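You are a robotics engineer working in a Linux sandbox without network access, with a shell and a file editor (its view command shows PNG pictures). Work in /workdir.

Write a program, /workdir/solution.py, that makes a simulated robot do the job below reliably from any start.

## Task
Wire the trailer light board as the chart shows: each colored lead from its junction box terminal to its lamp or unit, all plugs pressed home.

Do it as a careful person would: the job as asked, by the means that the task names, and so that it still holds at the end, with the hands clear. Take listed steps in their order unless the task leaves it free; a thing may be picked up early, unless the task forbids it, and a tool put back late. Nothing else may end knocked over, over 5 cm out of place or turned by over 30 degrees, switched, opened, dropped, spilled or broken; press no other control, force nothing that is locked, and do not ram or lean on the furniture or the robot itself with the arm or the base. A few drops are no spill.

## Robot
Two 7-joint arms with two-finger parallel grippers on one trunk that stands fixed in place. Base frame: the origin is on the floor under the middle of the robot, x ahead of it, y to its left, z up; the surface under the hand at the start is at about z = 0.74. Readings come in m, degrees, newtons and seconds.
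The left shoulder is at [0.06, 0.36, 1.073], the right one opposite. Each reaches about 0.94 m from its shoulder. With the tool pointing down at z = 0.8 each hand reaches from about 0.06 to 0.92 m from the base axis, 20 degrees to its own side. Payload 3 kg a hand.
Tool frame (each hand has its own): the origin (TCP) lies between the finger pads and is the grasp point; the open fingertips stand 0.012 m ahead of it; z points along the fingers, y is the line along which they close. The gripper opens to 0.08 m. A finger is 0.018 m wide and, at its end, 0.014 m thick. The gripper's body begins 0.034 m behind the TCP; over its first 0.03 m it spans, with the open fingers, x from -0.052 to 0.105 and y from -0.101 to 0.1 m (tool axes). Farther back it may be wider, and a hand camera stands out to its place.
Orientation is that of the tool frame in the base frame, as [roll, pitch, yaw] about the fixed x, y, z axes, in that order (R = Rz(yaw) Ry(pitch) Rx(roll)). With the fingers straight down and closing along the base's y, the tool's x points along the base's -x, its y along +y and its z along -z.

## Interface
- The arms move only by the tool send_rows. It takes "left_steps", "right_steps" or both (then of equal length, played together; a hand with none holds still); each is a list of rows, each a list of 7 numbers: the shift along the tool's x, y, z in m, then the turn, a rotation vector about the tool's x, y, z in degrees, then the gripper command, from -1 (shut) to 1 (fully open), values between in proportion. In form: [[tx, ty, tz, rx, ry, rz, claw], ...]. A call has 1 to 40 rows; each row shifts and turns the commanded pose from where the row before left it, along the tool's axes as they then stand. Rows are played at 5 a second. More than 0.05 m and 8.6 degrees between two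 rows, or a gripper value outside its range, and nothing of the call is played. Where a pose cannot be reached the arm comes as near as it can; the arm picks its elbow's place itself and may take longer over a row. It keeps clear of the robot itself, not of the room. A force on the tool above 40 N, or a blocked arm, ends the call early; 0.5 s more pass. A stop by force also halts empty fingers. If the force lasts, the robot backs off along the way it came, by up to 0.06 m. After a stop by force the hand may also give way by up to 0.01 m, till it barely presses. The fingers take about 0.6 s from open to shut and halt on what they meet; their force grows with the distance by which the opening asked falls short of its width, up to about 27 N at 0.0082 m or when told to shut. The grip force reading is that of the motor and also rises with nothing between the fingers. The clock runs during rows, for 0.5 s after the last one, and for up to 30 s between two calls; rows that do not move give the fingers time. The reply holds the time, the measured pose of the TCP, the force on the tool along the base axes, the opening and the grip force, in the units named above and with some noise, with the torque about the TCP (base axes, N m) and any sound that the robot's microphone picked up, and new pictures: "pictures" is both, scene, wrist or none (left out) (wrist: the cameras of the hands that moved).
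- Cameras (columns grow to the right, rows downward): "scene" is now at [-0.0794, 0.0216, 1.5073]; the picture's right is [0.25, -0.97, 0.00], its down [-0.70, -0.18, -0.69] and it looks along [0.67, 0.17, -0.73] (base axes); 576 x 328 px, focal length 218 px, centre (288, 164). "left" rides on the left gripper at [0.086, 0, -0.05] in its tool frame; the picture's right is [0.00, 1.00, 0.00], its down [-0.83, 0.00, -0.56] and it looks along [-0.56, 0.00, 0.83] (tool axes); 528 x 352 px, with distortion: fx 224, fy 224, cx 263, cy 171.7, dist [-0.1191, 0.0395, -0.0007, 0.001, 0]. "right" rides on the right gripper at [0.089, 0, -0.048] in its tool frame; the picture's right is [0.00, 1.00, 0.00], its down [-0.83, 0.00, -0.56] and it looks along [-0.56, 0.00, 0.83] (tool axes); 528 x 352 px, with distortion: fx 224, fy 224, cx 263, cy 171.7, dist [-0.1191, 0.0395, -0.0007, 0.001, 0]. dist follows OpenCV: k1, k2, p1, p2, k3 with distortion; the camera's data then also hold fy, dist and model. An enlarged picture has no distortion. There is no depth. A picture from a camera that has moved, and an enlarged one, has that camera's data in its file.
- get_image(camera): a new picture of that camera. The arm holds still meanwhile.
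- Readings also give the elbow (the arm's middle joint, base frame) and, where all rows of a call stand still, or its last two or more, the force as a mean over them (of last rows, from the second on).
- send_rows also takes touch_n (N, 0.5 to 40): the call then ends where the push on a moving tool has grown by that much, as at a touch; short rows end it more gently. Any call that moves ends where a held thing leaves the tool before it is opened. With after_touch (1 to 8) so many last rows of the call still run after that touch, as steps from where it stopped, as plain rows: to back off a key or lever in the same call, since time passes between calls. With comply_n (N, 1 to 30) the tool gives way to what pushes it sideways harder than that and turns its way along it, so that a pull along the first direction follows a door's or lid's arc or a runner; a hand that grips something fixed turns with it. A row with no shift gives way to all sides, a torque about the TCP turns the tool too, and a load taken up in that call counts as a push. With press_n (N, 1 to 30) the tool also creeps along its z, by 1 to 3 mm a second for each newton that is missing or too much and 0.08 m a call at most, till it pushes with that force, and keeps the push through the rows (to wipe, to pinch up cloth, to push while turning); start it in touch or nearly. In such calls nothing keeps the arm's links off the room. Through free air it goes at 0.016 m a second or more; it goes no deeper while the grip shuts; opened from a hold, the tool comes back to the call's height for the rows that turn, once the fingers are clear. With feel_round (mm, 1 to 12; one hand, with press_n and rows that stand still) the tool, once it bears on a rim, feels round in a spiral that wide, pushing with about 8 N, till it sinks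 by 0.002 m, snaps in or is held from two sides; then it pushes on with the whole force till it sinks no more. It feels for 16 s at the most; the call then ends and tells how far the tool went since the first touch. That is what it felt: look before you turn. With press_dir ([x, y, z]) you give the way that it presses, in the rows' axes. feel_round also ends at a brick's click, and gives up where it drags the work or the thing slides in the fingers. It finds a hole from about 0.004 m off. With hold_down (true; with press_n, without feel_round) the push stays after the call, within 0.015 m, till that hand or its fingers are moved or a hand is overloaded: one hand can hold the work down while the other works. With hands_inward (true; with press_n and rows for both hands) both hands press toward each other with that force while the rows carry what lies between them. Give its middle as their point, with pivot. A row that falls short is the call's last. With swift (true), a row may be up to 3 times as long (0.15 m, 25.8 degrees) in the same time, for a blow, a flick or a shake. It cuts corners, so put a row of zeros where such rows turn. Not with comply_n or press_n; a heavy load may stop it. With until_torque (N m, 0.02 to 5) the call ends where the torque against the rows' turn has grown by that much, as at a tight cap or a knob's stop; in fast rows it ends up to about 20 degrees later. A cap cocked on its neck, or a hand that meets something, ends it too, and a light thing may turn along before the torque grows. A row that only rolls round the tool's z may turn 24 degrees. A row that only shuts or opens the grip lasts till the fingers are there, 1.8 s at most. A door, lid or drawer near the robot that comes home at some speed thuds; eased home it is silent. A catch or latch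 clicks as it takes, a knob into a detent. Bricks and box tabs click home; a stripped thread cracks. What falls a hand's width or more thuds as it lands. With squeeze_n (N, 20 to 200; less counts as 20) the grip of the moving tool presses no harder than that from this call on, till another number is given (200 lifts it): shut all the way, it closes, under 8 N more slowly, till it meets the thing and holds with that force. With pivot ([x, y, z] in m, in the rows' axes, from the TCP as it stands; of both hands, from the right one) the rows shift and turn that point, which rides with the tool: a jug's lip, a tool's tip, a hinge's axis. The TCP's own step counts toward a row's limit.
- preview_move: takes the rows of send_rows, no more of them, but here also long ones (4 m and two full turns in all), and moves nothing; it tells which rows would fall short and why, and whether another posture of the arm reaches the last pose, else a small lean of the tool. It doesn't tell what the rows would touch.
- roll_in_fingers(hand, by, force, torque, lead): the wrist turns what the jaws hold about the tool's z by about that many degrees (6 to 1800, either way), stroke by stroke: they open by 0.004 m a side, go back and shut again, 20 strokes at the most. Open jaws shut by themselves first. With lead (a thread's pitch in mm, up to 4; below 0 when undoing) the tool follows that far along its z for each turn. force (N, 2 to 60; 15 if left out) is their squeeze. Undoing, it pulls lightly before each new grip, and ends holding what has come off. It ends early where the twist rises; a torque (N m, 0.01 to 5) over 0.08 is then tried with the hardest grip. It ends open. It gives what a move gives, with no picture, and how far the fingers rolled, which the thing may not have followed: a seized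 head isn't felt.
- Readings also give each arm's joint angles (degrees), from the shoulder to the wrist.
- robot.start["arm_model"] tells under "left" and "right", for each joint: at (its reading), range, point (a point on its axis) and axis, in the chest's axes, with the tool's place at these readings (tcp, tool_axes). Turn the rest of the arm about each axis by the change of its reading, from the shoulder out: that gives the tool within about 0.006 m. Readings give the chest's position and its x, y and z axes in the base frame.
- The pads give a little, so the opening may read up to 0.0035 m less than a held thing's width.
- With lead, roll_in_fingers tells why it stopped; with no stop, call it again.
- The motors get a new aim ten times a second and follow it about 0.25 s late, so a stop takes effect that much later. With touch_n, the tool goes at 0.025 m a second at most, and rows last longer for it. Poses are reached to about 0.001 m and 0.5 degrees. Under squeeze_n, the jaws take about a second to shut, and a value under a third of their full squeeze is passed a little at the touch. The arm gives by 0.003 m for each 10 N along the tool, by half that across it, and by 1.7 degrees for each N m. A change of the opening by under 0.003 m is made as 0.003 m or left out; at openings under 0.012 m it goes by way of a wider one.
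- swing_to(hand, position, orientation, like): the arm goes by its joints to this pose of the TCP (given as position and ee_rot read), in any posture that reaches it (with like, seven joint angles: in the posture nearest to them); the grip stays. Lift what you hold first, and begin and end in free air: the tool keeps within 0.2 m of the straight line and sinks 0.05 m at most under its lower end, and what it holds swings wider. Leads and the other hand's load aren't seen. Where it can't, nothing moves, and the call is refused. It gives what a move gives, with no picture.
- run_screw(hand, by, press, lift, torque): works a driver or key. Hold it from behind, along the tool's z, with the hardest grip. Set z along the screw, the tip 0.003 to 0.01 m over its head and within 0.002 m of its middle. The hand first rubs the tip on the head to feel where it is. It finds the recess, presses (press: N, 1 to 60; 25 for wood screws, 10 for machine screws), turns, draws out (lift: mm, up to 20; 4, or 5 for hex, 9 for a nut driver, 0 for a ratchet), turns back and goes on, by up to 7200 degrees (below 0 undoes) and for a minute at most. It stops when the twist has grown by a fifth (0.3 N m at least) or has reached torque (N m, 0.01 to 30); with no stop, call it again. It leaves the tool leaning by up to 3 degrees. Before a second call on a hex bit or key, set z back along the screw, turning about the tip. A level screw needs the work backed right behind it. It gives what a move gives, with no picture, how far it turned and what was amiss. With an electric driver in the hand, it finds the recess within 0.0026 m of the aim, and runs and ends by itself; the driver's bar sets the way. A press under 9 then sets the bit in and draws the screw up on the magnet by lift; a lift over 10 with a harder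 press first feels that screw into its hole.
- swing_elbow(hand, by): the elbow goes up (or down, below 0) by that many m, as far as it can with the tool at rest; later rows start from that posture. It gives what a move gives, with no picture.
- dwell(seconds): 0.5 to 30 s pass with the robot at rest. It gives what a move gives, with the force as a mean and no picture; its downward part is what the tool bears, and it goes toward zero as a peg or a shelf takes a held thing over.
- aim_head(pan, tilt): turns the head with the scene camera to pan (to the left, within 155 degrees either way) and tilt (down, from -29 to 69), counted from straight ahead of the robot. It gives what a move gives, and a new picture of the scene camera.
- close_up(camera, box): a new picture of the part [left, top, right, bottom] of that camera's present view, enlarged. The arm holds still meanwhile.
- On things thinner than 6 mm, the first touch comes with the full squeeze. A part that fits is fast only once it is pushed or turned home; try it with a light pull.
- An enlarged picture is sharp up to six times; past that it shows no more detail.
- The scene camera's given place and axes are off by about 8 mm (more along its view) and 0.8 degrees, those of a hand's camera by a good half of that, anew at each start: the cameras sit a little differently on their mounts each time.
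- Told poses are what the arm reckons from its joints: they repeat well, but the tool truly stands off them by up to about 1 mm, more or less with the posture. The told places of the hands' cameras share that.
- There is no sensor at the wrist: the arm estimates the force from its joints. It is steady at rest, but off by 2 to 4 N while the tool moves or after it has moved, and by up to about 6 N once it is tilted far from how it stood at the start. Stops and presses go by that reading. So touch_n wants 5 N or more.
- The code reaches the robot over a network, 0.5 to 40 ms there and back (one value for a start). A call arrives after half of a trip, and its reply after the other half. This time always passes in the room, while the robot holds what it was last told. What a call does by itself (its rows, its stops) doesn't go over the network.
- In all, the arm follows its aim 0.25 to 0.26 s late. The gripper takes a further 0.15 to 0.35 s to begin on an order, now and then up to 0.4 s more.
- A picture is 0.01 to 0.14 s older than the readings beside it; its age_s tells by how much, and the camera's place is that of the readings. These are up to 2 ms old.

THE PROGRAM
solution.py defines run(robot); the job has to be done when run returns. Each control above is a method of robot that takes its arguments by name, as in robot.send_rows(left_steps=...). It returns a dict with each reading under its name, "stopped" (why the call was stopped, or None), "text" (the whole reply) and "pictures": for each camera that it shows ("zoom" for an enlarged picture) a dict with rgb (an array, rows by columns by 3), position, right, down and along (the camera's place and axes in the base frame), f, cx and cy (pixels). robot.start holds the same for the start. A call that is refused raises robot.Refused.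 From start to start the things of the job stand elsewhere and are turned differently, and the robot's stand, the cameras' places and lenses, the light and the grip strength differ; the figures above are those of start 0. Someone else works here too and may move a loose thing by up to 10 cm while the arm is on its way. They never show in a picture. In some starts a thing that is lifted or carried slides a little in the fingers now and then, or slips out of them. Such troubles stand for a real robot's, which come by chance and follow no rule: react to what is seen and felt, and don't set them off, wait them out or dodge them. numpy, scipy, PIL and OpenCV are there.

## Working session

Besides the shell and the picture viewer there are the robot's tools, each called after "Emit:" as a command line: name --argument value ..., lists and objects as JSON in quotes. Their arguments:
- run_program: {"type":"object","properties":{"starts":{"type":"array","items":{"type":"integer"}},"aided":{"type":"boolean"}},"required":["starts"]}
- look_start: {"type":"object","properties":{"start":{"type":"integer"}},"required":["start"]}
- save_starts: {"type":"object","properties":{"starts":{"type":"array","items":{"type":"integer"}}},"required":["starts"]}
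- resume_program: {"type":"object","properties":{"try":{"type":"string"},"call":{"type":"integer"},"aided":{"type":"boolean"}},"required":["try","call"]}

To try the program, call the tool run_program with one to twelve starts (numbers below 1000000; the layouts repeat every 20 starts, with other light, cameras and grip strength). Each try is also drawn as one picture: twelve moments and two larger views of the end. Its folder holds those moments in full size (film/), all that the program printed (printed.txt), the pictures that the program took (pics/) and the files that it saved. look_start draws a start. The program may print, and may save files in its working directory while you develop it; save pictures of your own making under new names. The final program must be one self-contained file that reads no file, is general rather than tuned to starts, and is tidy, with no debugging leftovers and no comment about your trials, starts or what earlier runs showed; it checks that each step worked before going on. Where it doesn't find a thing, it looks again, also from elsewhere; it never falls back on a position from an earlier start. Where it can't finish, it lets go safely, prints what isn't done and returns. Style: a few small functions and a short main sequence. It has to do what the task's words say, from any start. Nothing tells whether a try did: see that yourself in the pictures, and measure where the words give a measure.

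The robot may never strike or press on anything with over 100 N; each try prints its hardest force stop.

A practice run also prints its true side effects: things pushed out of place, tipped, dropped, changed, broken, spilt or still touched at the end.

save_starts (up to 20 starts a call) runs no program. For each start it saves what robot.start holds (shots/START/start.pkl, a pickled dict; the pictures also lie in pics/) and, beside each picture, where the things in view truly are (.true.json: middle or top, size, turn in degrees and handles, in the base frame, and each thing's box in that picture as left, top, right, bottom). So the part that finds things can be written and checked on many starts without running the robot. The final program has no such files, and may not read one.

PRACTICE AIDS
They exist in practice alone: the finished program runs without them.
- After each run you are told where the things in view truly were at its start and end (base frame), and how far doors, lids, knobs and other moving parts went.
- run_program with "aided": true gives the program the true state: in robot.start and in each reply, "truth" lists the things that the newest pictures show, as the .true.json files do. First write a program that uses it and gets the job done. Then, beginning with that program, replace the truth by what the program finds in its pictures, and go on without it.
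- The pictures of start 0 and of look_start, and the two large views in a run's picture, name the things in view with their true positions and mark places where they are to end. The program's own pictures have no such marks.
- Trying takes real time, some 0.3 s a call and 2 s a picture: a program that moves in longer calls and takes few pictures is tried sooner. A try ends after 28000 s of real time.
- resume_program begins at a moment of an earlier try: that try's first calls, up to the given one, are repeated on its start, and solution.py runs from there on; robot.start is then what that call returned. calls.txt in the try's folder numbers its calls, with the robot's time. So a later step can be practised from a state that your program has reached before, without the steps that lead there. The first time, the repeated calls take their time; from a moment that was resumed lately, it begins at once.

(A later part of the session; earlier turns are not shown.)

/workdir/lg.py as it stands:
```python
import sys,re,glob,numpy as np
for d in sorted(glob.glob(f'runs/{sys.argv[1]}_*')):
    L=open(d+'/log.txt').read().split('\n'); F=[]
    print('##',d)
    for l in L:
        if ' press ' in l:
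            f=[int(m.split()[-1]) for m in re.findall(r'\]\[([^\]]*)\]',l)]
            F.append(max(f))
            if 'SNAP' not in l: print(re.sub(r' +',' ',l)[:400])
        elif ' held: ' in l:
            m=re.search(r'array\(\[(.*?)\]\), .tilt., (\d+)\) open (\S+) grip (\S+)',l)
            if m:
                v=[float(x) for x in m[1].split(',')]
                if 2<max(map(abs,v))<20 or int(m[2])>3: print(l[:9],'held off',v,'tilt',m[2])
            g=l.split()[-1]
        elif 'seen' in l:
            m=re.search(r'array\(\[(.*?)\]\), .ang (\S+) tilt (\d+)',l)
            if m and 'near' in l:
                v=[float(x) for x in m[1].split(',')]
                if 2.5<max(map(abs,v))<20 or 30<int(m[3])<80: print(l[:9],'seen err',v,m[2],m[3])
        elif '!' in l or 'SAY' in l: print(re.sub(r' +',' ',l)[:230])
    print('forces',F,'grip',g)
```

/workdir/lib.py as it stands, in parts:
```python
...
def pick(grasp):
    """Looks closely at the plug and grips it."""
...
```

```bash
cd /workdir
python3 lg.py 019 | grep -v "out of reach\|short right\|SAY a move" | cut -c1-200 | grep -v "limit at" | head -90
```

```text
## runs/019_start42
316 #175 SAY the brown plug has moved
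734 #417  held off [0.8, -0.1, -2.2] tilt 3
1180 #687 SAY bl:l br:l gr:r ye:l pu:l wh:l ++++++++++++ cpu 112
forces [21, 13, 18, 23, 13, 20, 9, 20, 13, 8, 13, 20] grip 41.1
## runs/019_start43
132 #71   held off [-0.4, 0.2, 2.1] tilt 1
394 #221 SAY POP
394 #221 ! send_rows None ['heard: pop']
398 #224 ! force left [ -1.2 3.1 -10.8] [ 614.6 65. 1003. ]
398 #224 ! short left [ 214. 13.8 -123.5] [ -0.6 15.5 31.1 113.7 -17.9 45. 41.9]
1085 #629 seen err [-3.7, 0.1, -3.5] 22 106
1086 #630 ! force left [ 4.1 3.8 11.3] [686.4 202.1 785.2]
1087 #631 ! force left [-5.8 3.3 6.6] [687.7 200.7 784.9]
1087 #631 ! short left [ 4.7 -0.4 31.7] [ 0. 42.3 14.3 103.4 -9.3 35.8 4.3]
1132 #663 ! force left [-1.1 0.5 11.5] [690.4 210. 784.4]
1133 #664 ! short left [ 6.3 -3.6 29.5] [ -1.1 43.3 14.6 102.2 -8.8 35.4 1.8]
1178 #696 ! short left [ 2.4 -1.5 9.2] [ -0.7 42.3 14.5 102.8 -14. 36.5 7.7]
1220 #728 ! short left [1.5 0.3 9.2] [ -0.3 42.1 14. 102.8 -13.9 37.1 7.9]
1262 #760 ! force left [0.6 0.6 9.9] [691.1 211.4 784.4]
1263 #761 ! short left [ 6.5 -2.8 29.3] [ -3.7 43.7 17.2 102.3 -11.5 35.4 4.5]
1306 #793 ! short left [ 1.9 -0.9 8.9] [ -0.8 42.3 14.6 102.8 -13.9 36.8 8.1]
1348 #825 ! force left [-0.5 0.7 10.9] [692.1 210.6 784.7]
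1349 #826 ! short left [ 5.4 -2.5 30. ] [ -3.1 43.4 16.6 102.5 -11.9 35.4 4.6]
1392 #858 ! force left [-0.2 -0.6 10.2] [691.4 211.1 784.5]
1394 #859 ! short left [ 5.5 -3.4 29.2] [ -3.6 43.7 17.2 102.3 -11.6 35.7 4.9]
1437 #891 ! force left [ 1. 1.1 11.9] [692.4 210.9 784.6]
1438 #892 ! short left [ 6.1 -2.3 28.4] [ -3.6 43.8 17. 102.2 -11.1 35.4 4.2]
1481 #924 ! force left [-0.2 0.2 10.8] [691.9 210.2 784.2]
1482 #925 ! short left [ 5.9 -3. 28.8] [ -3.8 43.8 17.3 102.3 -11.3 35.4 4.7]
1526 #957 ! short left [ 2.5 -0.6 9. ] [ 0. 42.1 13.7 103.1 -13.8 36. 9.1]
1570 #989 ! short left [ 1.6 -0.1 8.8] [ -0.7 42.2 14.5 103. -14.4 36.8 8.8]
1611 #1021 ! force left [-0.9 0.1 10.8] [692.5 210.3 784.8]
1612 #1022 ! short left [ 5.7 -4. 28.2] [ -4.1 44. 17.6 102.1 -11.3 35.5 4.5]
1656 #1055 ! short left [ 7.7 -2.9 20.4] [ -3.4 45.3 16.9 100.8 -11.1 36. 4.8]
1701 #1087 ! force left [-2.3 -1.3 9.9] [695.1 218.4 784. ]
1702 #1088 ! short left [ 3.3 -5.8 26.1] [ -3.9 44.2 16.7 101.8 -9.7 35.7 -7.4]
1743 #1120 ! force left [-0.1 0.5 9.6] [695.2 218.5 784.3]
1744 #1121 ! short left [ 5.5 -2.3 27.5] [ -2.6 43.9 15.3 101.5 -10.2 35.6 -4.7]
1785 #1153 ! force left [-1.5 0. 10.4] [695.3 218. 784.2]
1786 #1154 ! short left [ 5.5 -4.3 26. ] [ -3.3 44.2 16.1 101.7 -9.5 35.3 -4.6]
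1826 #1186 ! force left [-0.9 1.4 11.8] [694.9 217.2 783.8]
1827 #1187 ! short left [ 6.3 -3.2 26.9] [ -2.4 44. 15.3 101.5 -9.6 35.7 -3.6]
1869 #1220 ! force left [ 1.6 9.6 25.6] [697.8 221.5 764.6]
1869 #1220 ! short left [ 4.5 3.5 11.4] [ -1.3 45.5 13.7 101.1 -10.6 34.9 -1.8]
1871 #1221 ! force left [ 0.8 9.8 29. ] [697.1 221.4 766. ]
1871 #1221 SAY the blue plug was not gripped
1873 #1222 ! force left [ 1.5 9.9 24.8] [697.2 221.2 764.5]
1874 #1223 ! short left [ -6.5 -11.3 -14.7] [ 1.8 31.6 11.6 109.5 -11.8 40.2 2.3]
1918 #1254 ! force left [7.9 2.6 5.6] [696.7 221.5 755. ]
1919 #1255 ! force left [8.5 3.7 5.2] [696.8 221.4 755.3]
1923 #1256 ! force left [ 22. -7.1 -25.1] [ 398.6 219.4 1030.3]
1923 #1256 ! short left [ -2. -2. -15.] [ 2.1 -32.1 20.6 154.7 12.4 55.7 -2.2]
1924 #1257 ! send_rows stopped in row 5 (left hand): the held thing left the tool; the commanded pose is now the measured one ['heard: thud', 'stopped in row 5 (left hand): the held thing left the too
1924 #1257 ! short left [ -5.5 101.4 15.1] [ 15.3 -29.5 10.6 154.8 25.6 50. -33.3]
1972 #1291 ! force left [ 19.3 4.7 -24.3] [ 404.8 119.2 1033. ]
1972 #1291 ! short left [ 4.2 3.5 -10.2] [ 7.1 -21.6 27.3 144.8 11. 55.5 -17.8]
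1973 #1292 ! force left [ 13. 4.6 -19.7] [ 406. 113.7 1023.5]
1973 #1292 ! short left [ 5.4 53.7 2. ] [ 10.4 -21.1 23.4 147.4 17.2 50. -29.1]
1974 #1293 ! force left [ 15.2 5.4 -17.3] [ 406.7 113.2 1023.7]
1974 #1294 ! force left [ 15. 5. -17.8] [ 406.5 112.9 1023.8]
1975 #1295 ! send_rows stopped in row 3 (left hand): the held thing left the tool; the commanded pose is now the measured one ['heard: thud', 'stopped in row 3 (left hand): the held thing left the too
1975 #1295 ! short left [ -1. -1.5 -10.4] [ 11.3 -28. 20.2 139.2 16.7 65. -28.9]
2014 #132 seen err [-7.2, -0.8, -4.5] 12 72
2021 #1327 ! force left [ 18. 5.6 -21.3] [ 405. 99.1 1035.1]
2021 #1327 ! short left [ 4.4 3.9 -8.7] [ -1.9 -22.1 38. 142.6 15.5 56.1 18.5]
2022 #1328 ! send_rows stopped in row 4 (left hand): the held thing left the tool; the commanded pose is now the measured one ['heard: thud, thud', 'stopped in row 4 (left hand): the held thing left t
2022 #1328 ! short left [-0.8 26.3 18.8] [ 5.7 -22.8 29.8 145.5 24.9 51.5 -6.3]
2061 #135 seen err [-6.1, 0.0, -5.3] 22 61
2068 #1362 ! send_rows stopped in row 9 (left hand): the held thing left the tool; the commanded pose is now the measured one ['heard: thud, thud', 'stopped in row 9 (left hand): the held thing left t
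2111 #139 seen err [-6.5, -0.2, -4.5] 13 71
2118 #1396 SAY POP
2118 #1396 ! send_rows None ['heard: pop']
2148 #140 seen err [-2.8, 0.2, -4.5] 14 75
2160 #141 held off [-0.8, 0.8, -8.7] tilt 5
2247 #1465 SAY br:r gr:r ye:l pu:l wh:r bl:r +++++++++++++ cpu 188
forces [15, 15, 18, 17, 10, 20, 19, 12, 19, 13, 13, 19, 19, 16] grip 44.3
## runs/019_start44
1110 #653 SAY bl:r br:l gr:r ye:l pu:l wh:l ++++++++++++ cpu 96
forces [20, 10, 22, 20, 13, 10, 12, 18, 11, 16, 10, 17] grip 40.2
## runs/019_start45
1097 #643 SAY br:l gr:r ye:l pu:l wh:l bl:l ++++++++++++ cpu 100
forces [13, 17, 10, 14, 18, 13, 15, 8, 21, 16, 19, 9] grip 29.5
## runs/019_start46
308 #173 SAY the brown plug has moved
1231 #731 SAY bl:l br:l gr:r ye:l pu:r wh:l ++++++++++++ cpu 117
forces [12, 11, 18, 14, 14, 16, 17, 17, 15, 17, 17, 10] grip 42.0
## runs/019_start50
81 #48    seen err [5.1, -2.4, -1.4] -3 90
1103 #642 SAY br:l gr:r ye:l pu:l wh:l bl:l ++++++++++++ cpu 101
```

```bash
cd /workdir; grep -n "=====\|SAY\|TROUBLE\|unplug" runs/019_start43/log.txt | cut -c1-150 | head -40; grep "=====" runs/019_start57/log.txt | head -12
```

```text
4:60 #45 ===== brown left [ 49.5 527.9 -35. ] flip 1 lean 0 direct
24:234 #141 ===== blue right [-108.7 -507.3  -35. ] flip 1 lean 0 direct
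43:357 #203 SAY a move was stopped: stopped in row 3 (left hand): the force on the tool passed its limit at 40 N (the readings are from after the stop
46:381 #217 unplug 
47:394 #221 SAY POP
54:398 #224   TROUBLE in hoist a move was stopped: stopped in row 7 (left hand): the force on the tool passed its limit at 52 N (the readings are from
56:432 #250 ===== green left [  5.  521.9 -35. ] flip 1 lean 0 direct
76:595 #343 ===== yellow right [ -13.5 -506.9  -35. ] flip 1 lean 0 direct
96:758 #438 ===== purple right [  25.5 -503.9  -35. ] flip 1 lean 0 direct
116:918 #532 ===== white left [-56.2 462.3 -35. ] flip 1 lean 0 direct
136:1077 #626 ===== blue left [ 20.  175.1 -35. ] flip 1 lean 0 direct
143:1087 #631   TROUBLE in pick a move was stopped: stopped in row 3 (left hand): the force on the tool passed its limit at 58 N (the readings are fro
144:1087 #631 SAY a move was stopped: stopped in row 3 (left hand): the force on the tool passed its limit at 58 N (the readings are from after the st
147:1121 #659 ===== blue left [ 26.  185.6 -35. ] flip 1 lean 0 direct
153:1133 #664   TROUBLE in pick a move was stopped: stopped in row 4 (left hand): the force on the tool passed its limit at 48 N (the readings are fro
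154:1133 #664 SAY a move was stopped: stopped in row 4 (left hand): the force on the tool passed its limit at 48 N (the readings are from after the st
157:1168 #692 ===== blue left [ 21.5 182.4 -35. ] flip 1 lean 0 direct
162:1178 #696   TROUBLE in pick a move was stopped: stopped in row 3 (left hand): the force on the tool passed its limit at 41 N (the readings are fro
163:1178 #696 SAY a move was stopped: stopped in row 3 (left hand): the force on the tool passed its limit at 41 N (the readings are from after the st
166:1211 #724 ===== blue left [ 20.  182.4 -35. ] flip 1 lean 0 direct
171:1220 #728   TROUBLE in pick a move was stopped: stopped in row 3 (left hand): the force on the tool passed its limit at 40 N (the readings are fro
172:1220 #728 SAY a move was stopped: stopped in row 3 (left hand): the force on the tool passed its limit at 40 N (the readings are from after the st
175:1253 #756 ===== blue left [ 20.  182.4 -35. ] flip 1 lean 0 direct
181:1263 #761   TROUBLE in pick a move was stopped: stopped in row 4 (left hand): the force on the tool passed its limit at 54 N (the readings are fro
182:1263 #761 SAY a move was stopped: stopped in row 4 (left hand): the force on the tool passed its limit at 54 N (the readings are from after the st
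185:1297 #789 ===== blue left [ 21.5 182.4 -35. ] flip 1 lean 0 direct
190:1306 #793   TROUBLE in pick a move was stopped: stopped in row 3 (left hand): the force on the tool passed its limit at 40 N (the readings are fro
191:1306 #793 SAY a move was stopped: stopped in row 3 (left hand): the force on the tool passed its limit at 40 N (the readings are from after the st
194:1338 #821 ===== blue left [ 20.  182.4 -35. ] flip 1 lean 0 direct
200:1349 #826   TROUBLE in pick a move was stopped: stopped in row 3 (left hand): the force on the tool passed its limit at 49 N (the readings are fro
201:1349 #826 SAY a move was stopped: stopped in row 3 (left hand): the force on the tool passed its limit at 49 N (the readings are from after the st
204:1382 #854 ===== blue left [ 21.5 182.4 -35. ] flip 1 lean 0 direct
210:1394 #859   TROUBLE in pick a move was stopped: stopped in row 4 (left hand): the force on the tool passed its limit at 54 N (the readings are fro
211:1394 #859 SAY a move was stopped: stopped in row 4 (left hand): the force on the tool passed its limit at 54 N (the readings are from after the st
214:1428 #887 ===== blue left [ 21.5 182.4 -35. ] flip 1 lean 0 direct
220:1438 #892   TROUBLE in pick a move was stopped: stopped in row 4 (left hand): the force on the tool passed its limit at 52 N (the readings are fro
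221:1438 #892 SAY a move was stopped: stopped in row 4 (left hand): the force on the tool passed its limit at 52 N (the readings are from after the st
224:1471 #920 ===== blue left [ 21.5 182.4 -35. ] flip 1 lean 0 direct
230:1482 #925   TROUBLE in pick a move was stopped: stopped in row 4 (left hand): the force on the tool passed its limit at 51 N (the readings are fro
231:1482 #925 SAY a move was stopped: stopped in row 4 (left hand): the force on the tool passed its limit at 51 N (the readings are from after the st
58 #44 ===== brown left [ 33.  515.9 -35. ] flip 1 lean 1 relay
121 #73 ===== brown right [-300.  -206.9  -35. ] flip 1 lean 0 direct
281 #163 ===== green left [-28.  524.9 -35. ] flip 1 lean 0 relay
353 #200 ===== green left [-296.7 -208.1  -34. ] flip -1 lean 0 relay
419 #237 ===== green right [-282.  -364.4  -35. ] flip 1 lean 0 relay
486 #274 ===== green right [-288.  -362.9  -35. ] flip 1 lean 0 relay
552 #311 ===== yellow right [ -17.5 -520.4  -35. ] flip 1 lean 0 direct
714 #405 ===== purple right [  90.5 -496.4  -35. ] flip 1 lean 2 direct
876 #495 ===== white left [-195.3  197.2  -35. ] flip -1 lean 0 relay
939 #532 ===== white left [-304.5  -57.4  -34. ] flip 1 lean 0 relay
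1000 #569 ===== green right [-303.3 -349.8  -35. ] flip 1 lean 0 relay
1064 #606 ===== white left [-291.8   -8.3  -34. ] flip 1 lean 0 relay
```

```bash
cd /workdir; ls; cat mk.sh; cat src/a_motion.py src/b_see.py
```

```text
dv.py
lg.py
lib.py
mk.sh
mont.py
old
pics
runs
shots
solution.py
src
start0
t_brown.py
t_choose.py
t_fit.py
t_map.py
t_reach.py
t_show.py
t_spot.py
t_spot2.py
t_survey.py
t_tint.py
tab.py
view
#!/bin/bash
cd /workdir
cat src/a_motion.py src/b_see.py src/c_plug.py src/d_job.py > lib.py
if [ "$1" = final ]; then cp lib.py solution.py; else cat lib.py src/z_dev.py $1 > solution.py; fi
python3 -m pyflakes solution.py 2>/dev/null; python3 -c "import ast;ast.parse(open('solution.py').read())"; wc -l lib.py
"""Wires the trailer light board.

A plug lies flat but has to go in upright, so one hand (the giver) picks it up by its sides
and passes it to the other (the inserter), which takes it from behind and presses it home.
"""
from contextlib import suppress
from itertools import product

import cv2
import numpy as np
from scipy import ndimage
from scipy.optimize import least_squares, minimize
from scipy.spatial.transform import Rotation

AHEAD, LEFT, UP = np.eye(3)
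DOWN = Rotation.from_euler("y", 180, degrees=True)


class Trouble(Exception):
    """A step did not work."""


def unit(v):
    return np.asarray(v, float) / np.linalg.norm(v)


def turn(axis, degrees):
    return Rotation.from_euler(axis, degrees, degrees=True)


def facing(yaw, tilt=0):
    """Fingers down. At yaw 0 the camera is on the robot's side; a tilt above 0 raises it."""
    return turn("z", yaw) * DOWN * turn("y", tilt)


def frame(z, x):
    z = unit(z)
    x = unit(x - (x @ z) * z)
    return Rotation.from_matrix(np.c_[x, np.cross(z, x), z])


class Arm:
    def __init__(self, robot, readings, name):
        self.robot, self.readings, self.name = robot, readings, name
        self.side = 1 if name == "left" else -1
        self.shoulder = np.array([0.06, 0.36 * self.side, 1.073])
        self.outward = -90 * self.side
        self.gap, self.camera_offset = 0.08, np.zeros(6)
        self.other = self.board = self.tip = None

    def read(self, what):
        return np.array(self.readings[f"{self.name}_{what}"])

    @property
    def pose(self):
        return self.read("position"), Rotation.from_euler("xyz", self.read("ee_rot"), degrees=True)

    @property
    def holds(self):
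        return self.gap == 0 and 0.0105 < self.read("opening") < 0.0155

    def stretch(self, p, rot):
        """How far upper arm and forearm have to span for a pose."""
        z = rot.apply(UP)
        wrist = p - 0.207 * z - self.shoulder
        return np.hypot(wrist @ z, np.linalg.norm(np.cross(wrist, z)) - 0.088)

    def angles(self, rot):
        """An orientation as a lean and a yaw within the wrist's range, to be blended."""
        q = (rot * DOWN.inv()).as_quat()
        middle = -65 * self.side
        yaw = (np.degrees(2 * np.arctan2(q[2], q[3])) - middle + 180) % 360 - 180 + middle
        return np.r_[(rot * DOWN.inv() * turn("z", -yaw)).as_rotvec(degrees=True), yaw]

    def count(self, start, end, step):
        swing = np.linalg.norm(self.angles(end[1]) - self.angles(start[1]))
        return int(np.ceil(max(1, np.linalg.norm(end[0] - start[0]) / step, swing / 7)))

    def rows(self, start, end, count):
        (p, rot), rows = start, []
        for t in np.arange(1, count + 1) / count:
            a = (1 - t) * self.angles(start[1]) + t * self.angles(end[1])
            q, to = (1 - t) * start[0] + t * end[0], Rotation.from_rotvec(a[:3], degrees=True) * facing(a[3])
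            rows.append(np.r_[rot.inv().apply(q - p), (rot.inv() * to).as_rotvec(degrees=True),
                              self.gap / 0.04 - 1].tolist())
            p, rot = q, to
        return rows

    def go(self, *poses, gap=None, **options):
        self.gap = self.gap if gap is None else gap
        move({self: poses}, **options)

    def shift(self, by, **options):
        p, rot = self.pose
        self.go((p + by, rot), **options)

    def grip(self, gap):
        self.go(gap=gap, rest=4)

    def park(self):
        """Returns to a place high at the arm's own side, in its plain posture."""
        place = np.array([0.42, 0.5 * self.side, 1.05])
        self.go((place, facing(0)), loose=True)
        with suppress(self.robot.Refused):
            self.readings.update(self.robot.swing_to(hand=self.name, position=place.tolist(),
                                                     orientation=[180, 0, 180], like=[0, -20, 0, 140, 0, 30, 0]))


def move(routes, step=0.04, rest=0, loose=False):
    """Takes one or both arms through their poses, in step with each other."""
    arms = list(routes)
    at, rows = {arm: arm.pose for arm in arms}, {arm: [] for arm in arms}
    for poses in zip(*routes.values()):
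        count = max(arm.count(at[arm], pose, step) for arm, pose in zip(arms, poses))
        for arm, pose in zip(arms, poses):
            rows[arm] += arm.rows(at[arm], pose, count)
            at[arm] = pose
    for arm in arms:
        rows[arm] += [[0, 0, 0, 0, 0, 0, arm.gap / 0.04 - 1]] * rest
    for first in range(0, len(rows[arms[0]]), 40):
        reply = arms[0].robot.send_rows(**{f"{arm.name}_steps": rows[arm][first:first + 40] for arm in arms})
        arms[0].readings.update(reply)
        if reply["stopped"]:
            raise Trouble(f"a move was stopped: {reply['stopped']}")
    for arm in arms:
        if not loose and np.linalg.norm(arm.pose[0] - at[arm][0]) > 0.015:
            raise Trouble(f"the {arm.name} hand fell short of its place")


# The board: socket tops in its own frame, and the chart as (terminal, lamp or unit) for each lead.
SOCKETS = {
    "LEFT": (0, 0.105), "GROUND": (0, 0.063), "BRAKE": (0, 0.021),
    "TAIL": (0, -0.021), "BACKUP": (0, -0.063), "RIGHT": (0, -0.105),
    "LEFT LAMP": (0.075, 0.124), "LICENSE LAMP": (0.075, 0.024), "RIGHT LAMP": (0.075, -0.076),
    "BRAKE BOX": (-0.079, 0.124), "GROUND BLOCK": (-0.079, 0.024), "BACKUP LAMP": (-0.079, -0.076),
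}
CHART = {
    "brown": ("TAIL", "LICENSE LAMP"), "green": ("RIGHT", "RIGHT LAMP"), "yellow": ("LEFT", "LEFT LAMP"),
    "purple": ("BACKUP", "BACKUP LAMP"), "white": ("GROUND", "GROUND BLOCK"), "blue": ("BRAKE", "BRAKE BOX"),
}
BOARD_HEIGHT = 0.042
CAMERA_PLACE, CAMERA_AXES = np.array([0.087, 0, -0.049]), np.array([[0, 1, 0], [-0.827, 0, -0.562], [-0.562, 0, 0.827]])


class View:
    """A picture without distortion, its camera corrected by an offset (shift, rotation vector)."""

    def __init__(self, picture, offset=np.zeros(6)):
        self.picture, self.rgb = picture, np.float32(picture["rgb"])
        axes = np.array([picture["right"], picture["down"], picture["along"]])
        self.position = picture["position"] + offset[:3] @ axes
        self.axes = Rotation.from_rotvec(offset[3:]).as_matrix() @ axes

    def project(self, points):
        q = (points - self.position) @ self.axes.T
        return q[..., :2] / q[..., 2:] * self.picture["f"] + [self.picture["cx"], self.picture["cy"]]

    def sample(self, points):
        uv = np.float32(self.project(points))
        return cv2.remap(self.rgb, uv, None, cv2.INTER_LINEAR, borderValue=(np.nan,) * 3)


def grid(centre, half, pitch):
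    """Points of a level square; rows run along x and columns along y."""
    ticks = np.arange(-round(half / pitch), round(half / pitch) + 1) * pitch
    return centre + ticks[:, None, None] * AHEAD + ticks[None, :, None] * LEFT


def look(arm, point, radius):
    """An enlarged picture of what lies within the radius of the point, by the hand's camera."""
    p, rot = arm.pose
    q = CAMERA_AXES @ (rot.inv().apply(point - p) - CAMERA_PLACE)
    size, xy = np.array([528, 352]), q[:2] / q[2]
    half = size * np.clip(224 * radius / q[2] / 352, 0.1, 0.5)
    middle = np.clip(size / 2 + 224 * xy / (1 + 0.1 * xy @ xy), half, size - half)
    box = np.r_[middle - half, middle + half].round().astype(int).tolist()
    return View(arm.robot.close_up(camera=arm.name, box=box)["pictures"]["zoom"], arm.camera_offset)


def aim_camera(arm, target, rot, distance):
    place = target - rot.apply(CAMERA_PLACE + distance * CAMERA_AXES[2])
    arm.go((place, rot), rest=2, loose=True)


def spot_board(view):
    """The board's rough place in a wide view: a patch of its outline that is cooler than the wood round it."""
    points = grid(np.array([0.65, 0.1, 0.782]), 0.5, 0.004)
    rgb = view.sample(points)
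    warmth = (rgb[..., 0] - rgb[..., 2]) / (rgb.sum(2) + 30)
    x, y, _ = grid(np.zeros(3), 0.172, 0.004).transpose(2, 0, 1)
    wood = ~((abs(y) < 0.14) & (x < 0.095) & (x > -0.14) & ~((abs(y) < 0.05) & (x < -0.058)))
    fit = cv2.matchTemplate(np.nan_to_num(warmth, nan=np.nanmedian(warmth)), np.float32(wood[:-10]),
                            cv2.TM_CCOEFF_NORMED)
    row, column = np.unravel_index(fit.argmax(), fit.shape)
    return points[row + 43, column + 43]


def find_holes(view, centre, half):
    """Places near the centre, at its height, that look like a socket: a dark hole in a bright ring."""
    points = grid(centre, half, 0.0004)
    grey = np.nan_to_num(view.sample(points).min(2))
    radius = np.linalg.norm(grid(np.zeros(3), 0.0052, 0.0004), axis=2)
    ring, hole = np.exp(-((radius - 0.0034) / 0.0006) ** 2), 1 / (1 + np.exp((radius - 0.0028) / 0.0002))
    fit = np.pad(np.max([cv2.matchTemplate(grey, np.float32(ring * brightness - hole), cv2.TM_CCOEFF_NORMED)
                         for brightness in (0.3, 1.5, 6)], axis=0), 13)
    found = []
    for r, c in np.argwhere((fit == ndimage.maximum_filter(fit, 15)) & (fit > 0.68)):
        nudge = [(a - d) / (a - 2 * b + d) / 2 for a, b, d in (fit[r - 1:r + 2, c], fit[r, c - 1:c + 2])]
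        found.append(points[r, c] + 0.0004 * np.r_[nudge, 0])
    return np.reshape(found, (-1, 3))


def socket_places(board):
    """All sockets of a board given as x, y, z and yaw."""
    return board[:3] + turn("z", board[3]).apply([(*xy, 0) for xy in SOCKETS.values()])


class Board:
    """The board's sockets, the height of a plug that lies on the table, and the x of a free strip in front."""

    def __init__(self, pose):
        self.middle, self.sockets = pose[:3], dict(zip(SOCKETS, socket_places(pose)))
        self.level, self.strip = pose[2] - BOARD_HEIGHT + 0.007, pose[0] - 0.255


def match_sockets(holes, board):
    """Pairs (socket number, hole) for the placing of the board, near the given one, that explains most holes."""
    best = []
    for yaw in range(-30, 31, 2):
        gaps = holes[None] - socket_places(np.r_[board[:3], board[3] + yaw])[:, None]
        for shift in gaps[np.linalg.norm(gaps, axis=2) < 0.1]:
            pairs = np.argwhere(np.linalg.norm(gaps - shift, axis=2) < 0.006)
            if len(pairs) > len(best):
                best = [(number, holes[hole]) for number, hole in pairs]
    return best if len(best) >= 7 else []


def survey(arm, board):
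    """Views the sockets from several sides, to measure the board's pose and the offset of the hand's camera."""
    sightings = []
    for yaw, tilt, distance in ((0, 0, 0.27), (-0.4, -10, 0.27), (0.2, -22, 0.27), (0.5, 12, 0.25), (1, 0, 0.23)):
        centre = board[:3] - 0.01 * AHEAD
        aim_camera(arm, centre, facing(yaw * arm.outward, tilt), distance)
        view = look(arm, centre, 0.125)
        pairs = match_sockets(find_holes(view, centre, 0.2), board)
        if pairs:
            numbers, holes = [n for n, _ in pairs], np.array([hole for _, hole in pairs])
            sightings.append((view.picture, numbers, view.project(holes)))
            board = board + np.r_[np.mean(holes - socket_places(board)[numbers], axis=0), 0]
    if len(sightings) < 3:
        raise Trouble("the board's sockets were not found")

    def misses(x):
        return np.concatenate([(View(picture, x[4:]).project(socket_places(x[:4])[numbers]) - seen).ravel()
                               for picture, numbers, seen in sightings] + [x[4:7] * 50])

    fit = least_squares(misses, np.r_[board, arm.camera_offset], loss="soft_l1", f_scale=0.3, x_scale="jac")
    arm.board, arm.camera_offset = Board(fit.x[:4]), fit.x[4:]
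```

```bash
cd /workdir; cat src/c_plug.py src/d_job.py
```

```text
# Colours against the wood: logarithms of red to green and of blue to green, and a share of the brightness.
TINTS = {
    "white": [(-0.21, 0.40, 0.12)], "blue": [(-0.66, 0.95, -0.02)],
    "purple": [(0.17, 1.16, 0.03)], "green": [(-1.0, -0.16, -0.07)],
    "brown": [(0.12, 0.16, -0.05), (0.17, 0.07, -0.09), (0.06, 0.24, 0), (0.22, 0.02, -0.14)],
    "yellow": [(-0.13, -0.47, 0.04), (-0.20, -0.23, 0.08), (-0.06, -0.75, -0.01)],
    "wood": [(0, 0, 0), (0.05, -0.1, -0.12), (-0.02, 0.13, -0.08), (0.04, -0.06, -0.07), (-0.01, 0.08, -0.07)],
    "other": [(-0.22, 0.5, -0.25), (0.65, -0.1, -0.1)],
}
# A plug's parts as (start, end, radius at the start, radius at the end), measured back from its tip.
PIN, BODY, RELIEF = (0, 0.009, 0.0027, 0.0027), (0.009, 0.038, 0.007, 0.007), (0.038, 0.048, 0.0043, 0.0027)


class Patch:
    """A square of the table as seen from above: each point's colour, and its distance from bulky things."""
    PITCH = 0.0015

    def __init__(self, views, centre, half):
        self.points, total, seen = grid(centre, half, self.PITCH), 0, 0
        for view in views:
            red, green, blue = view.rgb.transpose(2, 0, 1)
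            wood = np.median(view.rgb[(red > 1.3 * blue) & (green > 1.15 * blue)], axis=0)
            r, g, b = np.log((view.sample(self.points) + 10) / (wood + 10)).transpose(2, 0, 1)
            total, seen = total + np.nan_to_num(np.dstack([r - g, b - g, 0.1 * (r + g + b)])), seen + np.isfinite(r)
        tint = total / np.maximum(seen, 1)[..., None]
        gaps = [np.linalg.norm(tint[:, :, None] - samples, axis=3).min(2) for samples in TINTS.values()]
        self.names = np.array(list(TINTS))[np.argmin(gaps, axis=0)]
        self.wood = np.float32(self.names == "wood")
        self.room = self.PITCH * cv2.distanceTransform(np.uint8(cv2.blur(self.wood, (31, 31)) > 0.25), cv2.DIST_L2, 5)

    def index(self, points):
        cells = ((points - self.points[0, 0])[:, :2] / self.PITCH).round().astype(int)
        return tuple(np.clip(cells, 0, len(self.points) - 1).T)

    def plugs(self, colour):
        """Plugs as (score, tip, direction), best first: a body on bare wood with a cord at its rear."""
        near, directions = grid(np.zeros(3), 0.039, self.PITCH), turn("z", np.arange(0, 360, 12)).apply(AHEAD)
        own, scores = np.float32(self.names == colour), []
        for direction in directions:
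            along, across = near @ direction, abs(near @ np.cross(UP, direction))
            rim = (abs(along - 0.006) < 0.021) & (across < 0.014) & ((along > 0.023) | (across > 0.01))
            parts = ((own, (abs(along) < 0.014) & (across < 0.0062)), (self.wood, rim),
                     (own, (abs(along + 0.027) < 0.008) & (across < 0.003)),
                     (own, (abs(along - 0.027) < 0.008) & (across < 0.003)))
            body, around, cord, front = (cv2.filter2D(mask, -1, np.float32(part / part.sum())) for mask, part in parts)
            scores.append(body ** 2 * around * np.clip(0.3 + cord - front, 0, 1))
        best, which, found = np.max(scores, axis=0) * (self.room > 0.025), np.argmax(scores, axis=0), []
        while best.max() > 0.4:
            peak = np.unravel_index(best.argmax(), best.shape)
            direction = directions[which[peak]]
            found.append((best[peak], self.points[peak] + 0.0235 * direction, direction))
            best[np.linalg.norm(self.points - self.points[peak], axis=2) < 0.03] = 0
        return found


def outline(view, tip, axis):
    """A plug's outline in the picture, as curves: the sides of body and relief, the body's rims and the tip."""
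    ray = unit(tip - 0.023 * axis - view.position)
    side = unit(np.cross(axis, ray))
    bulge = np.cross(axis, side) * np.sign(ray @ axis)
    t = np.linspace(0.08, 0.92, 16)[:, None]
    cos, sin = np.cos(np.pi * t), np.sin(np.pi * t)
    curves = [tip - (start + (end - start) * t) * axis + sign * (first + (last - first) * t) * side
              for start, end, first, last in (BODY, RELIEF) for sign in (1, -1)]
    curves += [tip - back * axis + BODY[2] * (cos * side + sign * sin * bulge)
               for back, sign in ((BODY[0], 1), (BODY[1], -1))]
    curves.append(tip + PIN[2] * (cos * side + sin * np.cross(ray, side) * np.sign(np.cross(ray, side) @ axis) - axis))
    return view.project(np.array(curves))


def edge_strength(view, blur):
    """A function that tells how well the picture's edges follow the outline of a plug, from 0 to 1."""
    smooth = cv2.GaussianBlur(np.log(view.rgb + 20), None, blur)
    slopes = [cv2.Sobel(smooth, -1, dx, 1 - dx, scale=blur / 8) for dx in (1, 0)]

    def strength(tip, axis):
        curves = outline(view, tip, axis)
        along = np.gradient(curves, axis=1)
        along /= np.linalg.norm(along, axis=2, keepdims=True)
        dx, dy = (cv2.remap(slope, np.float32(curves), None, cv2.INTER_LINEAR) for slope in slopes)
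        across = np.linalg.norm(dx * along[..., 1:] - dy * along[..., :1], axis=2)
        return np.average((across / (across + 0.1)).mean(1), weights=[2, 2, 0.5, 0.5, 1.5, 1, 0.5])

    return strength


def fit_plug(view, tip, direction):
    """Tip and direction of a lying plug, refined by fitting its outline to the picture."""
    def place(x):
        axis = turn("z", x[2]).apply(direction)
        return tip + np.r_[x[:2], 0] / 1000 + 0.023 * (axis - direction), axis

    rough, fine, fits = edge_strength(view, 2.5), edge_strength(view, 1.0), []
    tries = product(range(-3, 4), range(-3, 4), range(-12, 13, 4))
    for x in sorted(tries, key=lambda x: -rough(*place(x)))[:4]:
        for strength, reach in ((rough, 0.8), (fine, 0.3)):
            x = minimize(lambda x: -strength(*place(x)), x, method="Nelder-Mead", options={
                "initial_simplex": x + reach * np.r_[np.zeros((1, 3)), np.diag([1, 1, 3])], "xatol": 0.03}).x
        fits.append(place(x))
    return max(fits, key=lambda fit: fine(*fit))


LEAN = 12  # degrees by which the inserter's hand leans back from an upright plug
GIVER_TIP = np.array([0.011, 0, 0.0067])
INSERTER_TIP = turn("y", LEAN).apply([0, 0, 0.032]) + [0, 0, 0.005]
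STIFFNESS, DRIFT = 3200, 0.000125  # N per m along the tool; m that the hand gives outward per N
RETREAT = np.array([[-0.035, 0, 0.025], [-0.05, 0, 0.12]])  # takes the fingers out of a cord that loops behind them
SEARCH = ((0, 0), (2, 0), (-2, 0), (0, 2), (0, -2), (4, 0), (-4, 0), (6, 0), (-6, 0))  # mm along the tool's x and y


def presenting(giver):
    return facing(giver.outward, -45)


class Grasp:
    """A way for one hand to take a lying plug by its sides; with flip -1 the camera is over the cord."""

    def __init__(self, arm, colour, tip, direction, flip=1):
        self.arm, self.colour, self.tip, self.direction, self.flip = arm, colour, tip, direction, flip
        point, upright = tip - GIVER_TIP[0] * direction, frame(-UP, flip * direction)
        self.lean = np.radians(np.clip(300 * (arm.stretch(point, upright) - 0.7), 0, 12))
        self.rot = Rotation.from_rotvec(self.lean * unit(np.cross(point - arm.shoulder, UP))) * upright
        self.place = point - self.rot.apply(UP) * (GIVER_TIP[2] + 0.012 * self.lean)

    @property
    def direct(self):
        """Whether the plug can be passed on as it is, to a hand that reaches both its sockets."""
        inserter = self.arm.other
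        return self.flip == 1 and self.lean < 0.05 and all(
            inserter.stretch(inserter.board.sockets[name] + 0.03 * UP, facing(0, -LEAN)) < reach
            for name, reach in zip(CHART[self.colour], (0.66, 0.695)))

    def cost(self, patch):
        """Grows with things under the fingers, things near the hand, and awkwardness for the arm."""
        fingers = list(product(np.linspace(-0.011, 0.011, 8), np.outer([1, -1], np.linspace(0.012, 0.028, 8)).flat, [0]))
        hand = [(0.1, 0, 0), (-0.03, 0, 0), (0, 0.09, 0), (0, -0.09, 0)]
        clutter = 1 - patch.wood[patch.index(self.place + self.rot.apply(fingers))].mean()
        crowding = np.clip(1 - patch.room[patch.index(self.place + self.rot.apply(hand))] / 0.05, 0, 1).sum()
        twist = abs(self.arm.angles(self.rot)[3] + 65 * self.arm.side)
        strain = [60 * (self.arm.stretch(self.place, self.rot) - 0.7), (twist - 125) / 15,
                  20 * (-0.15 - self.tip[1] * self.arm.side)]
        return 6 * clutter + 3 * crowding + np.maximum(strain, 0).sum() + self.lean + 0.3 * (not self.direct)


def find_board(robot, arms):
    for pan, tilt in ((10, 46), (-5, 40), (25, 40)):
        robot.aim_head(pan=pan, tilt=tilt)
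        view = View(robot.close_up(camera="scene", box=[0, 0, 576, 328])["pictures"]["zoom"])
        for arm in arms:
            try:
                if not arm.board:
                    survey(arm, np.r_[arm.other.board.middle if arm.other.board else spot_board(view), 0])
            except Trouble as trouble:
                print(trouble)
            arm.park()
        if all(arm.board for arm in arms):
            return
    raise Trouble("the board was not found")


def scan(arm, yaw):
    """The arm's half of the table."""
    centre = np.r_[arm.board.middle[:2] + [-0.02, 0.32 * arm.side], arm.board.level]
    arm.gap = 0.08
    aim_camera(arm, centre, facing(yaw * arm.outward, 8), 0.53)
    views = [look(arm, centre + [x, y, 0], 0.16) for x in (-0.15, 0.15) for y in (-0.16, 0.16)]
    arm.park()
    return Patch(views, centre, 0.345)


def choose_grasp(arms, colours, tried):
    """The next plug to take: an easy one, first of a lead that lies in the strip, else in the order given."""
    for yaw in (0, 0.7, -0.3):
        patches, options = [scan(arm, yaw) for arm in arms], []
        for order, colour in enumerate(colours):
            plugs = [(patch, *plug) for patch in patches for plug in patch.plugs(colour)]
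            in_strip = any(tip[0] < arms[0].board.strip + 0.07 and abs(tip[1]) < 0.28 for _, _, tip, _ in plugs)
            for (patch, score, tip, direction), arm, flip in product(plugs, arms, (1, -1)):
                grasp = Grasp(arm, colour, tip, direction, flip)
                repeats = sum(old.colour == colour and np.linalg.norm(old.tip - tip) < 0.02 for old in tried)
                cost = grasp.cost(patch) + 0.7 * (1 - score) + 0.4 * repeats
                options.append(((max(cost, 1), not in_strip, order, cost), grasp))
        if options:
            return min(options, key=lambda option: option[0])[1]
    raise Trouble("no further lead was found")


def sight_plug(arm, colour, centre, radius):
    """Tip and direction of the plug that lies near the centre."""
    view = look(arm, centre, radius)
    plugs = Patch([view], centre, radius).plugs(colour)
    if not plugs:
        raise Trouble(f"the {colour} plug is not where it was expected")
    return fit_plug(view, *plugs[0][1:])


def pick(grasp):
    """Looks closely at the plug and grips it."""
    arm = grasp.arm
    arm.go((grasp.place + 0.08 * UP, grasp.rot), gap=0.024, rest=2, loose=True)
    tip, direction = sight_plug(arm, grasp.colour, grasp.tip - 0.024 * grasp.direction, 0.055)
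    if np.linalg.norm(tip - grasp.tip) > 0.025 or direction @ grasp.direction < 0.8:
        raise Trouble(f"the {grasp.colour} plug has moved")
    grasp = Grasp(arm, grasp.colour, tip, direction, grasp.flip)
    arm.go((grasp.place - 0.025 * grasp.rot.apply(UP), grasp.rot), rest=1)
    arm.go((grasp.place, grasp.rot), step=0.0125, rest=1)
    arm.grip(0)
    if not arm.holds:
        raise Trouble(f"the {grasp.colour} plug was not gripped")
    arm.tip = GIVER_TIP * [grasp.flip, 1, 1]


def hoist(arm):
    """Lifts a lead by one plug till it hangs free, and brings it over the strip."""
    (x, y, z), rot = arm.pose
    strip, height = arm.board.strip, min(z + 0.29, arm.board.level + 0.38)
    arm.go((np.array([x + np.clip(strip - x, -0.05, 0.05), y, height]), rot), (np.array([strip, y, height]), rot),
           loose=True)


def lay(arm, tilt):
    """Draws the hanging lead along the strip so that it trails out straight."""
    x, way, low = arm.board.strip - 0.03, arm.side * np.sign(arm.tip[0]), arm.board.level + arm.tip[2] + 0.004
    rot = facing(arm.outward, tilt)
    arm.go((np.array([x, -0.06 * way, arm.board.level + 0.28]), rot))
    arm.go(*[(np.array([x, y * way, low + z]), rot) for y, z in ((-0.02, 0.17), (0.12, 0.04), (0.24, 0.01), (0.22, 0))],
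           step=0.025)


def hand_over(giver, place):
    """The giver presents its plug at the place, and the other hand takes it by the rear."""
    inserter = giver.other
    giver.go((place, presenting(giver)), step=0.03, rest=2)
    p, rot = giver.pose
    hold = frame(rot.apply(AHEAD), -AHEAD) * turn("y", -LEAN)
    meet = p + rot.apply(GIVER_TIP) - hold.apply(INSERTER_TIP)
    inserter.go((meet + hold.apply([0.05, 0, -0.07]), hold), gap=0.036, rest=2)
    inserter.go((meet + hold.apply([0.04, 0, -0.008]), hold), (meet, hold), step=0.015, rest=2)
    inserter.grip(0)
    if not inserter.holds:
        inserter.grip(0.036)
        raise Trouble("the plug was not taken over")
    tip = giver.pose[0] + giver.pose[1].apply(GIVER_TIP)
    inserter.tip = inserter.pose[1].inv().apply(tip - inserter.pose[0]) * [1, 0, 1]
    giver.grip(0.034)
    giver.go((p + rot.apply([0.02, 0, -0.05]), rot), (p + [0, 0.25 * giver.side, 0.06], facing(giver.outward, -20)))


def take_free_end(giver, colour):
    """The inserter lays its lead out, and the giver picks up the plug at the other end."""
    inserter, board = giver.other, giver.board
    giver.go((np.array([board.strip, 0.36 * giver.side, 1.0]), facing(giver.outward)))
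    lay(inserter, -LEAN)
    centre = np.array([board.strip + 0.01, 0.03 * inserter.side, board.level])
    aim_camera(giver, centre, facing(giver.outward), 0.25)
    tip, direction = sight_plug(giver, colour, centre, 0.11)
    if direction[1] * giver.side < 0.25:
        raise Trouble(f"the free {colour} plug lies askew")
    pick(Grasp(giver, colour, tip, direction))


def carry(giver, socket):
    """Both hands carry the lead to the socket, the giver keeping its end out of the way."""
    inserter = giver.other
    rot, beside = facing(inserter.outward, -LEAN), np.array([-0.04, 0.12 * giver.side, 0.02])
    way = [np.r_[p[:2], socket[2] + 0.18] for p in (inserter.pose[0], socket)]
    move({inserter: [(p, rot) for p in way + [socket + 0.07 * UP]],
          giver: [(p + beside, presenting(giver)) for p in way + [socket + 0.11 * UP]]}, step=0.03)


def press(arm, aim, rot):
    """Presses straight down by small steps, then eases off. Tells whether the plug snapped home."""
    unloaded, outward = arm.read("ft_force"), unit((aim - arm.shoulder) * [1, 1, 0])
    arm.go((aim + 0.001 * UP, rot), step=0.006, rest=2, loose=True)
    aim, touch, snapped = aim.copy(), None, False
    for _ in range(18):
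        force, height = arm.read("ft_force") - unloaded, arm.pose[0][2]
        if touch is None and force[2] > 4:
            touch = height
        sunk = 0 if touch is None else touch - height
        if snapped or force[2] > (28 if sunk > 0.0008 else 13) or sunk > 0.011 or aim[2] - height > 0.016:
            break
        if sunk > 0.0008:
            aim[:2] += (force[:2] - np.clip(force[:2], -3, 3)) / (2 * STIFFNESS)
        more = min(6, 31 - force[2]) * (UP / STIFFNESS + DRIFT * outward * (touch is not None))
        arm.go((np.r_[aim[:2], height] - more, rot), rest=2, loose=True)
        snapped = "snap" in arm.readings["text"]
    load = (arm.read("ft_force") - unloaded)[2]
    arm.shift(load * (UP / STIFFNESS + DRIFT * outward), rest=2, loose=True)
    return snapped


def insert(arm, name, yaw):
    """Presses the held plug home, feeling round the socket where it does not go in, and opens the hand."""
    rot = facing(yaw, -LEAN)
    for x, y in SEARCH:
        aim = arm.board.sockets[name] - rot.apply(arm.tip) + facing(yaw).apply([x, y, 0]) / 1000
        arm.go((aim + 0.012 * UP, rot), step=0.02, rest=2)
        if press(arm, aim, rot):
            arm.grip(0.026)
            return
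        arm.go((aim + 0.012 * UP, rot), step=0.008, rest=1, loose=True)
    raise Trouble(f"the plug did not go home in {name}")


def wire(giver, colour, seated):
    """Wires the lead that the giver has picked up."""
    inserter, (terminal, lamp) = giver.other, CHART[colour]
    first, second = inserter.board.sockets[terminal], inserter.board.sockets[lamp]
    hoist(giver)
    hand_over(giver, np.array([giver.board.strip, 0.06 * giver.side, giver.board.level + 0.275]))
    take_free_end(giver, colour)
    carry(giver, first)
    insert(inserter, terminal, inserter.outward)
    seated.add(terminal)
    p, rot = inserter.pose
    inserter.go((p + 0.1 * UP, rot), (first + [-0.1, 0.13 * inserter.side, 0.2], rot), step=0.025)
    hand_over(giver, first + [-0.09, 0.05 * giver.side, 0.14])
    giver.park()
    rot = facing(0, -LEAN)
    inserter.go(((first + second) / 2 + 0.15 * UP, rot), (second + 0.1 * UP, rot), step=0.025)
    insert(inserter, lamp, 0)
    seated.add(lamp)
    inserter.go(*[(inserter.pose[0] + by, rot) for by in RETREAT], step=0.012)


def unplug(arms, name, seated):
    """Pulls the plug out of a socket."""
    rot = facing(0, -LEAN)
    arm = min(arms, key=lambda arm: arm.stretch(arm.board.sockets[name], rot))
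    seat = arm.board.sockets[name] - PIN[1] * UP - rot.apply(INSERTER_TIP)
    arm.go((seat + RETREAT[1] + 0.08 * UP, rot), gap=0.028, rest=2)
    arm.go(*[(seat + by, rot) for by in (RETREAT[1], RETREAT[0], 0)], step=0.012, rest=2)
    arm.grip(0)
    if not arm.holds:
        raise Trouble(f"the plug in {name} was not gripped")
    arm.tip = INSERTER_TIP
    arm.shift(0.03 * UP, step=0.004, rest=2)
    seated.remove(name)


def clear_hands(arms, tethered=False):
    """Lets go and parks both hands. A lead that is held and not plugged in is first laid in the strip."""
    for arm in sorted(arms, key=lambda arm: arm.holds):
        with suppress(Trouble):
            if arm.holds and not (tethered or arm.other.holds):
                hoist(arm)
                lay(arm, 0)
        with suppress(Trouble):
            if arm.gap < 0.026:
                arm.grip(0.026)
            if arm.pose[0][2] < 1.03:
                arm.shift(arm.pose[1].apply([0.02, 0, -0.1]), step=0.02, loose=True)
        with suppress(Trouble):
            arm.park()


def empty_sockets(arms):
    """The sockets whose holes show from any of three sides."""
    arm = min(arms, key=lambda arm: arm.stretch(arm.board.middle, DOWN))
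    empty = set()
    for yaw, tilt in ((0, 0), (-0.3, 20), (0.8, 10)):
        aim_camera(arm, arm.board.middle, facing(yaw * arm.outward, tilt), 0.3)
        holes = find_holes(look(arm, arm.board.middle, 0.14), arm.board.middle, 0.15)
        empty |= {name for name, place in arm.board.sockets.items()
                  if np.any(np.linalg.norm(holes - place, axis=1) < 0.0025)}
    arm.park()
    return empty


def unwired(seated, ends=(0, 1)):
    """The colours whose leads are plugged in at that many ends."""
    return [colour for colour, names in CHART.items() if len(seated.intersection(names)) in ends]


def wire_all(arms, seated):
    """Wires lead after lead. One that is left with a single end plugged in is taken out and begun again."""
    tried = []
    for _ in range(40):
        if not unwired(seated):
            return
        try:
            if unwired(seated, [1]):
                unplug(arms, *seated.intersection(CHART[unwired(seated, [1])[0]]), seated)
            else:
                grasp = choose_grasp(arms, unwired(seated), tried)
                tried.append(grasp)
                grasp.arm.go((np.r_[grasp.place[:2], 1.0], grasp.rot), loose=True)
                pick(grasp)
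                if grasp.direct:
                    wire(grasp.arm, grasp.colour, seated)
        except Trouble as trouble:
            print(trouble)
        clear_hands(arms, tethered=bool(unwired(seated, [1])))
        if seated:
            seated -= empty_sockets(arms)


def run(robot):
    readings, seated = dict(robot.start), set()
    arms = left, right = [Arm(robot, readings, name) for name in ("left", "right")]
    left.other, right.other = right, left
    try:
        clear_hands(arms)
        find_board(robot, arms)
        wire_all(arms, seated)
    except (Trouble, robot.Refused) as trouble:
        print(trouble)
        clear_hands(arms, tethered=True)
    if unwired(seated):
        print("Not wired:", ", ".join(unwired(seated)))
```

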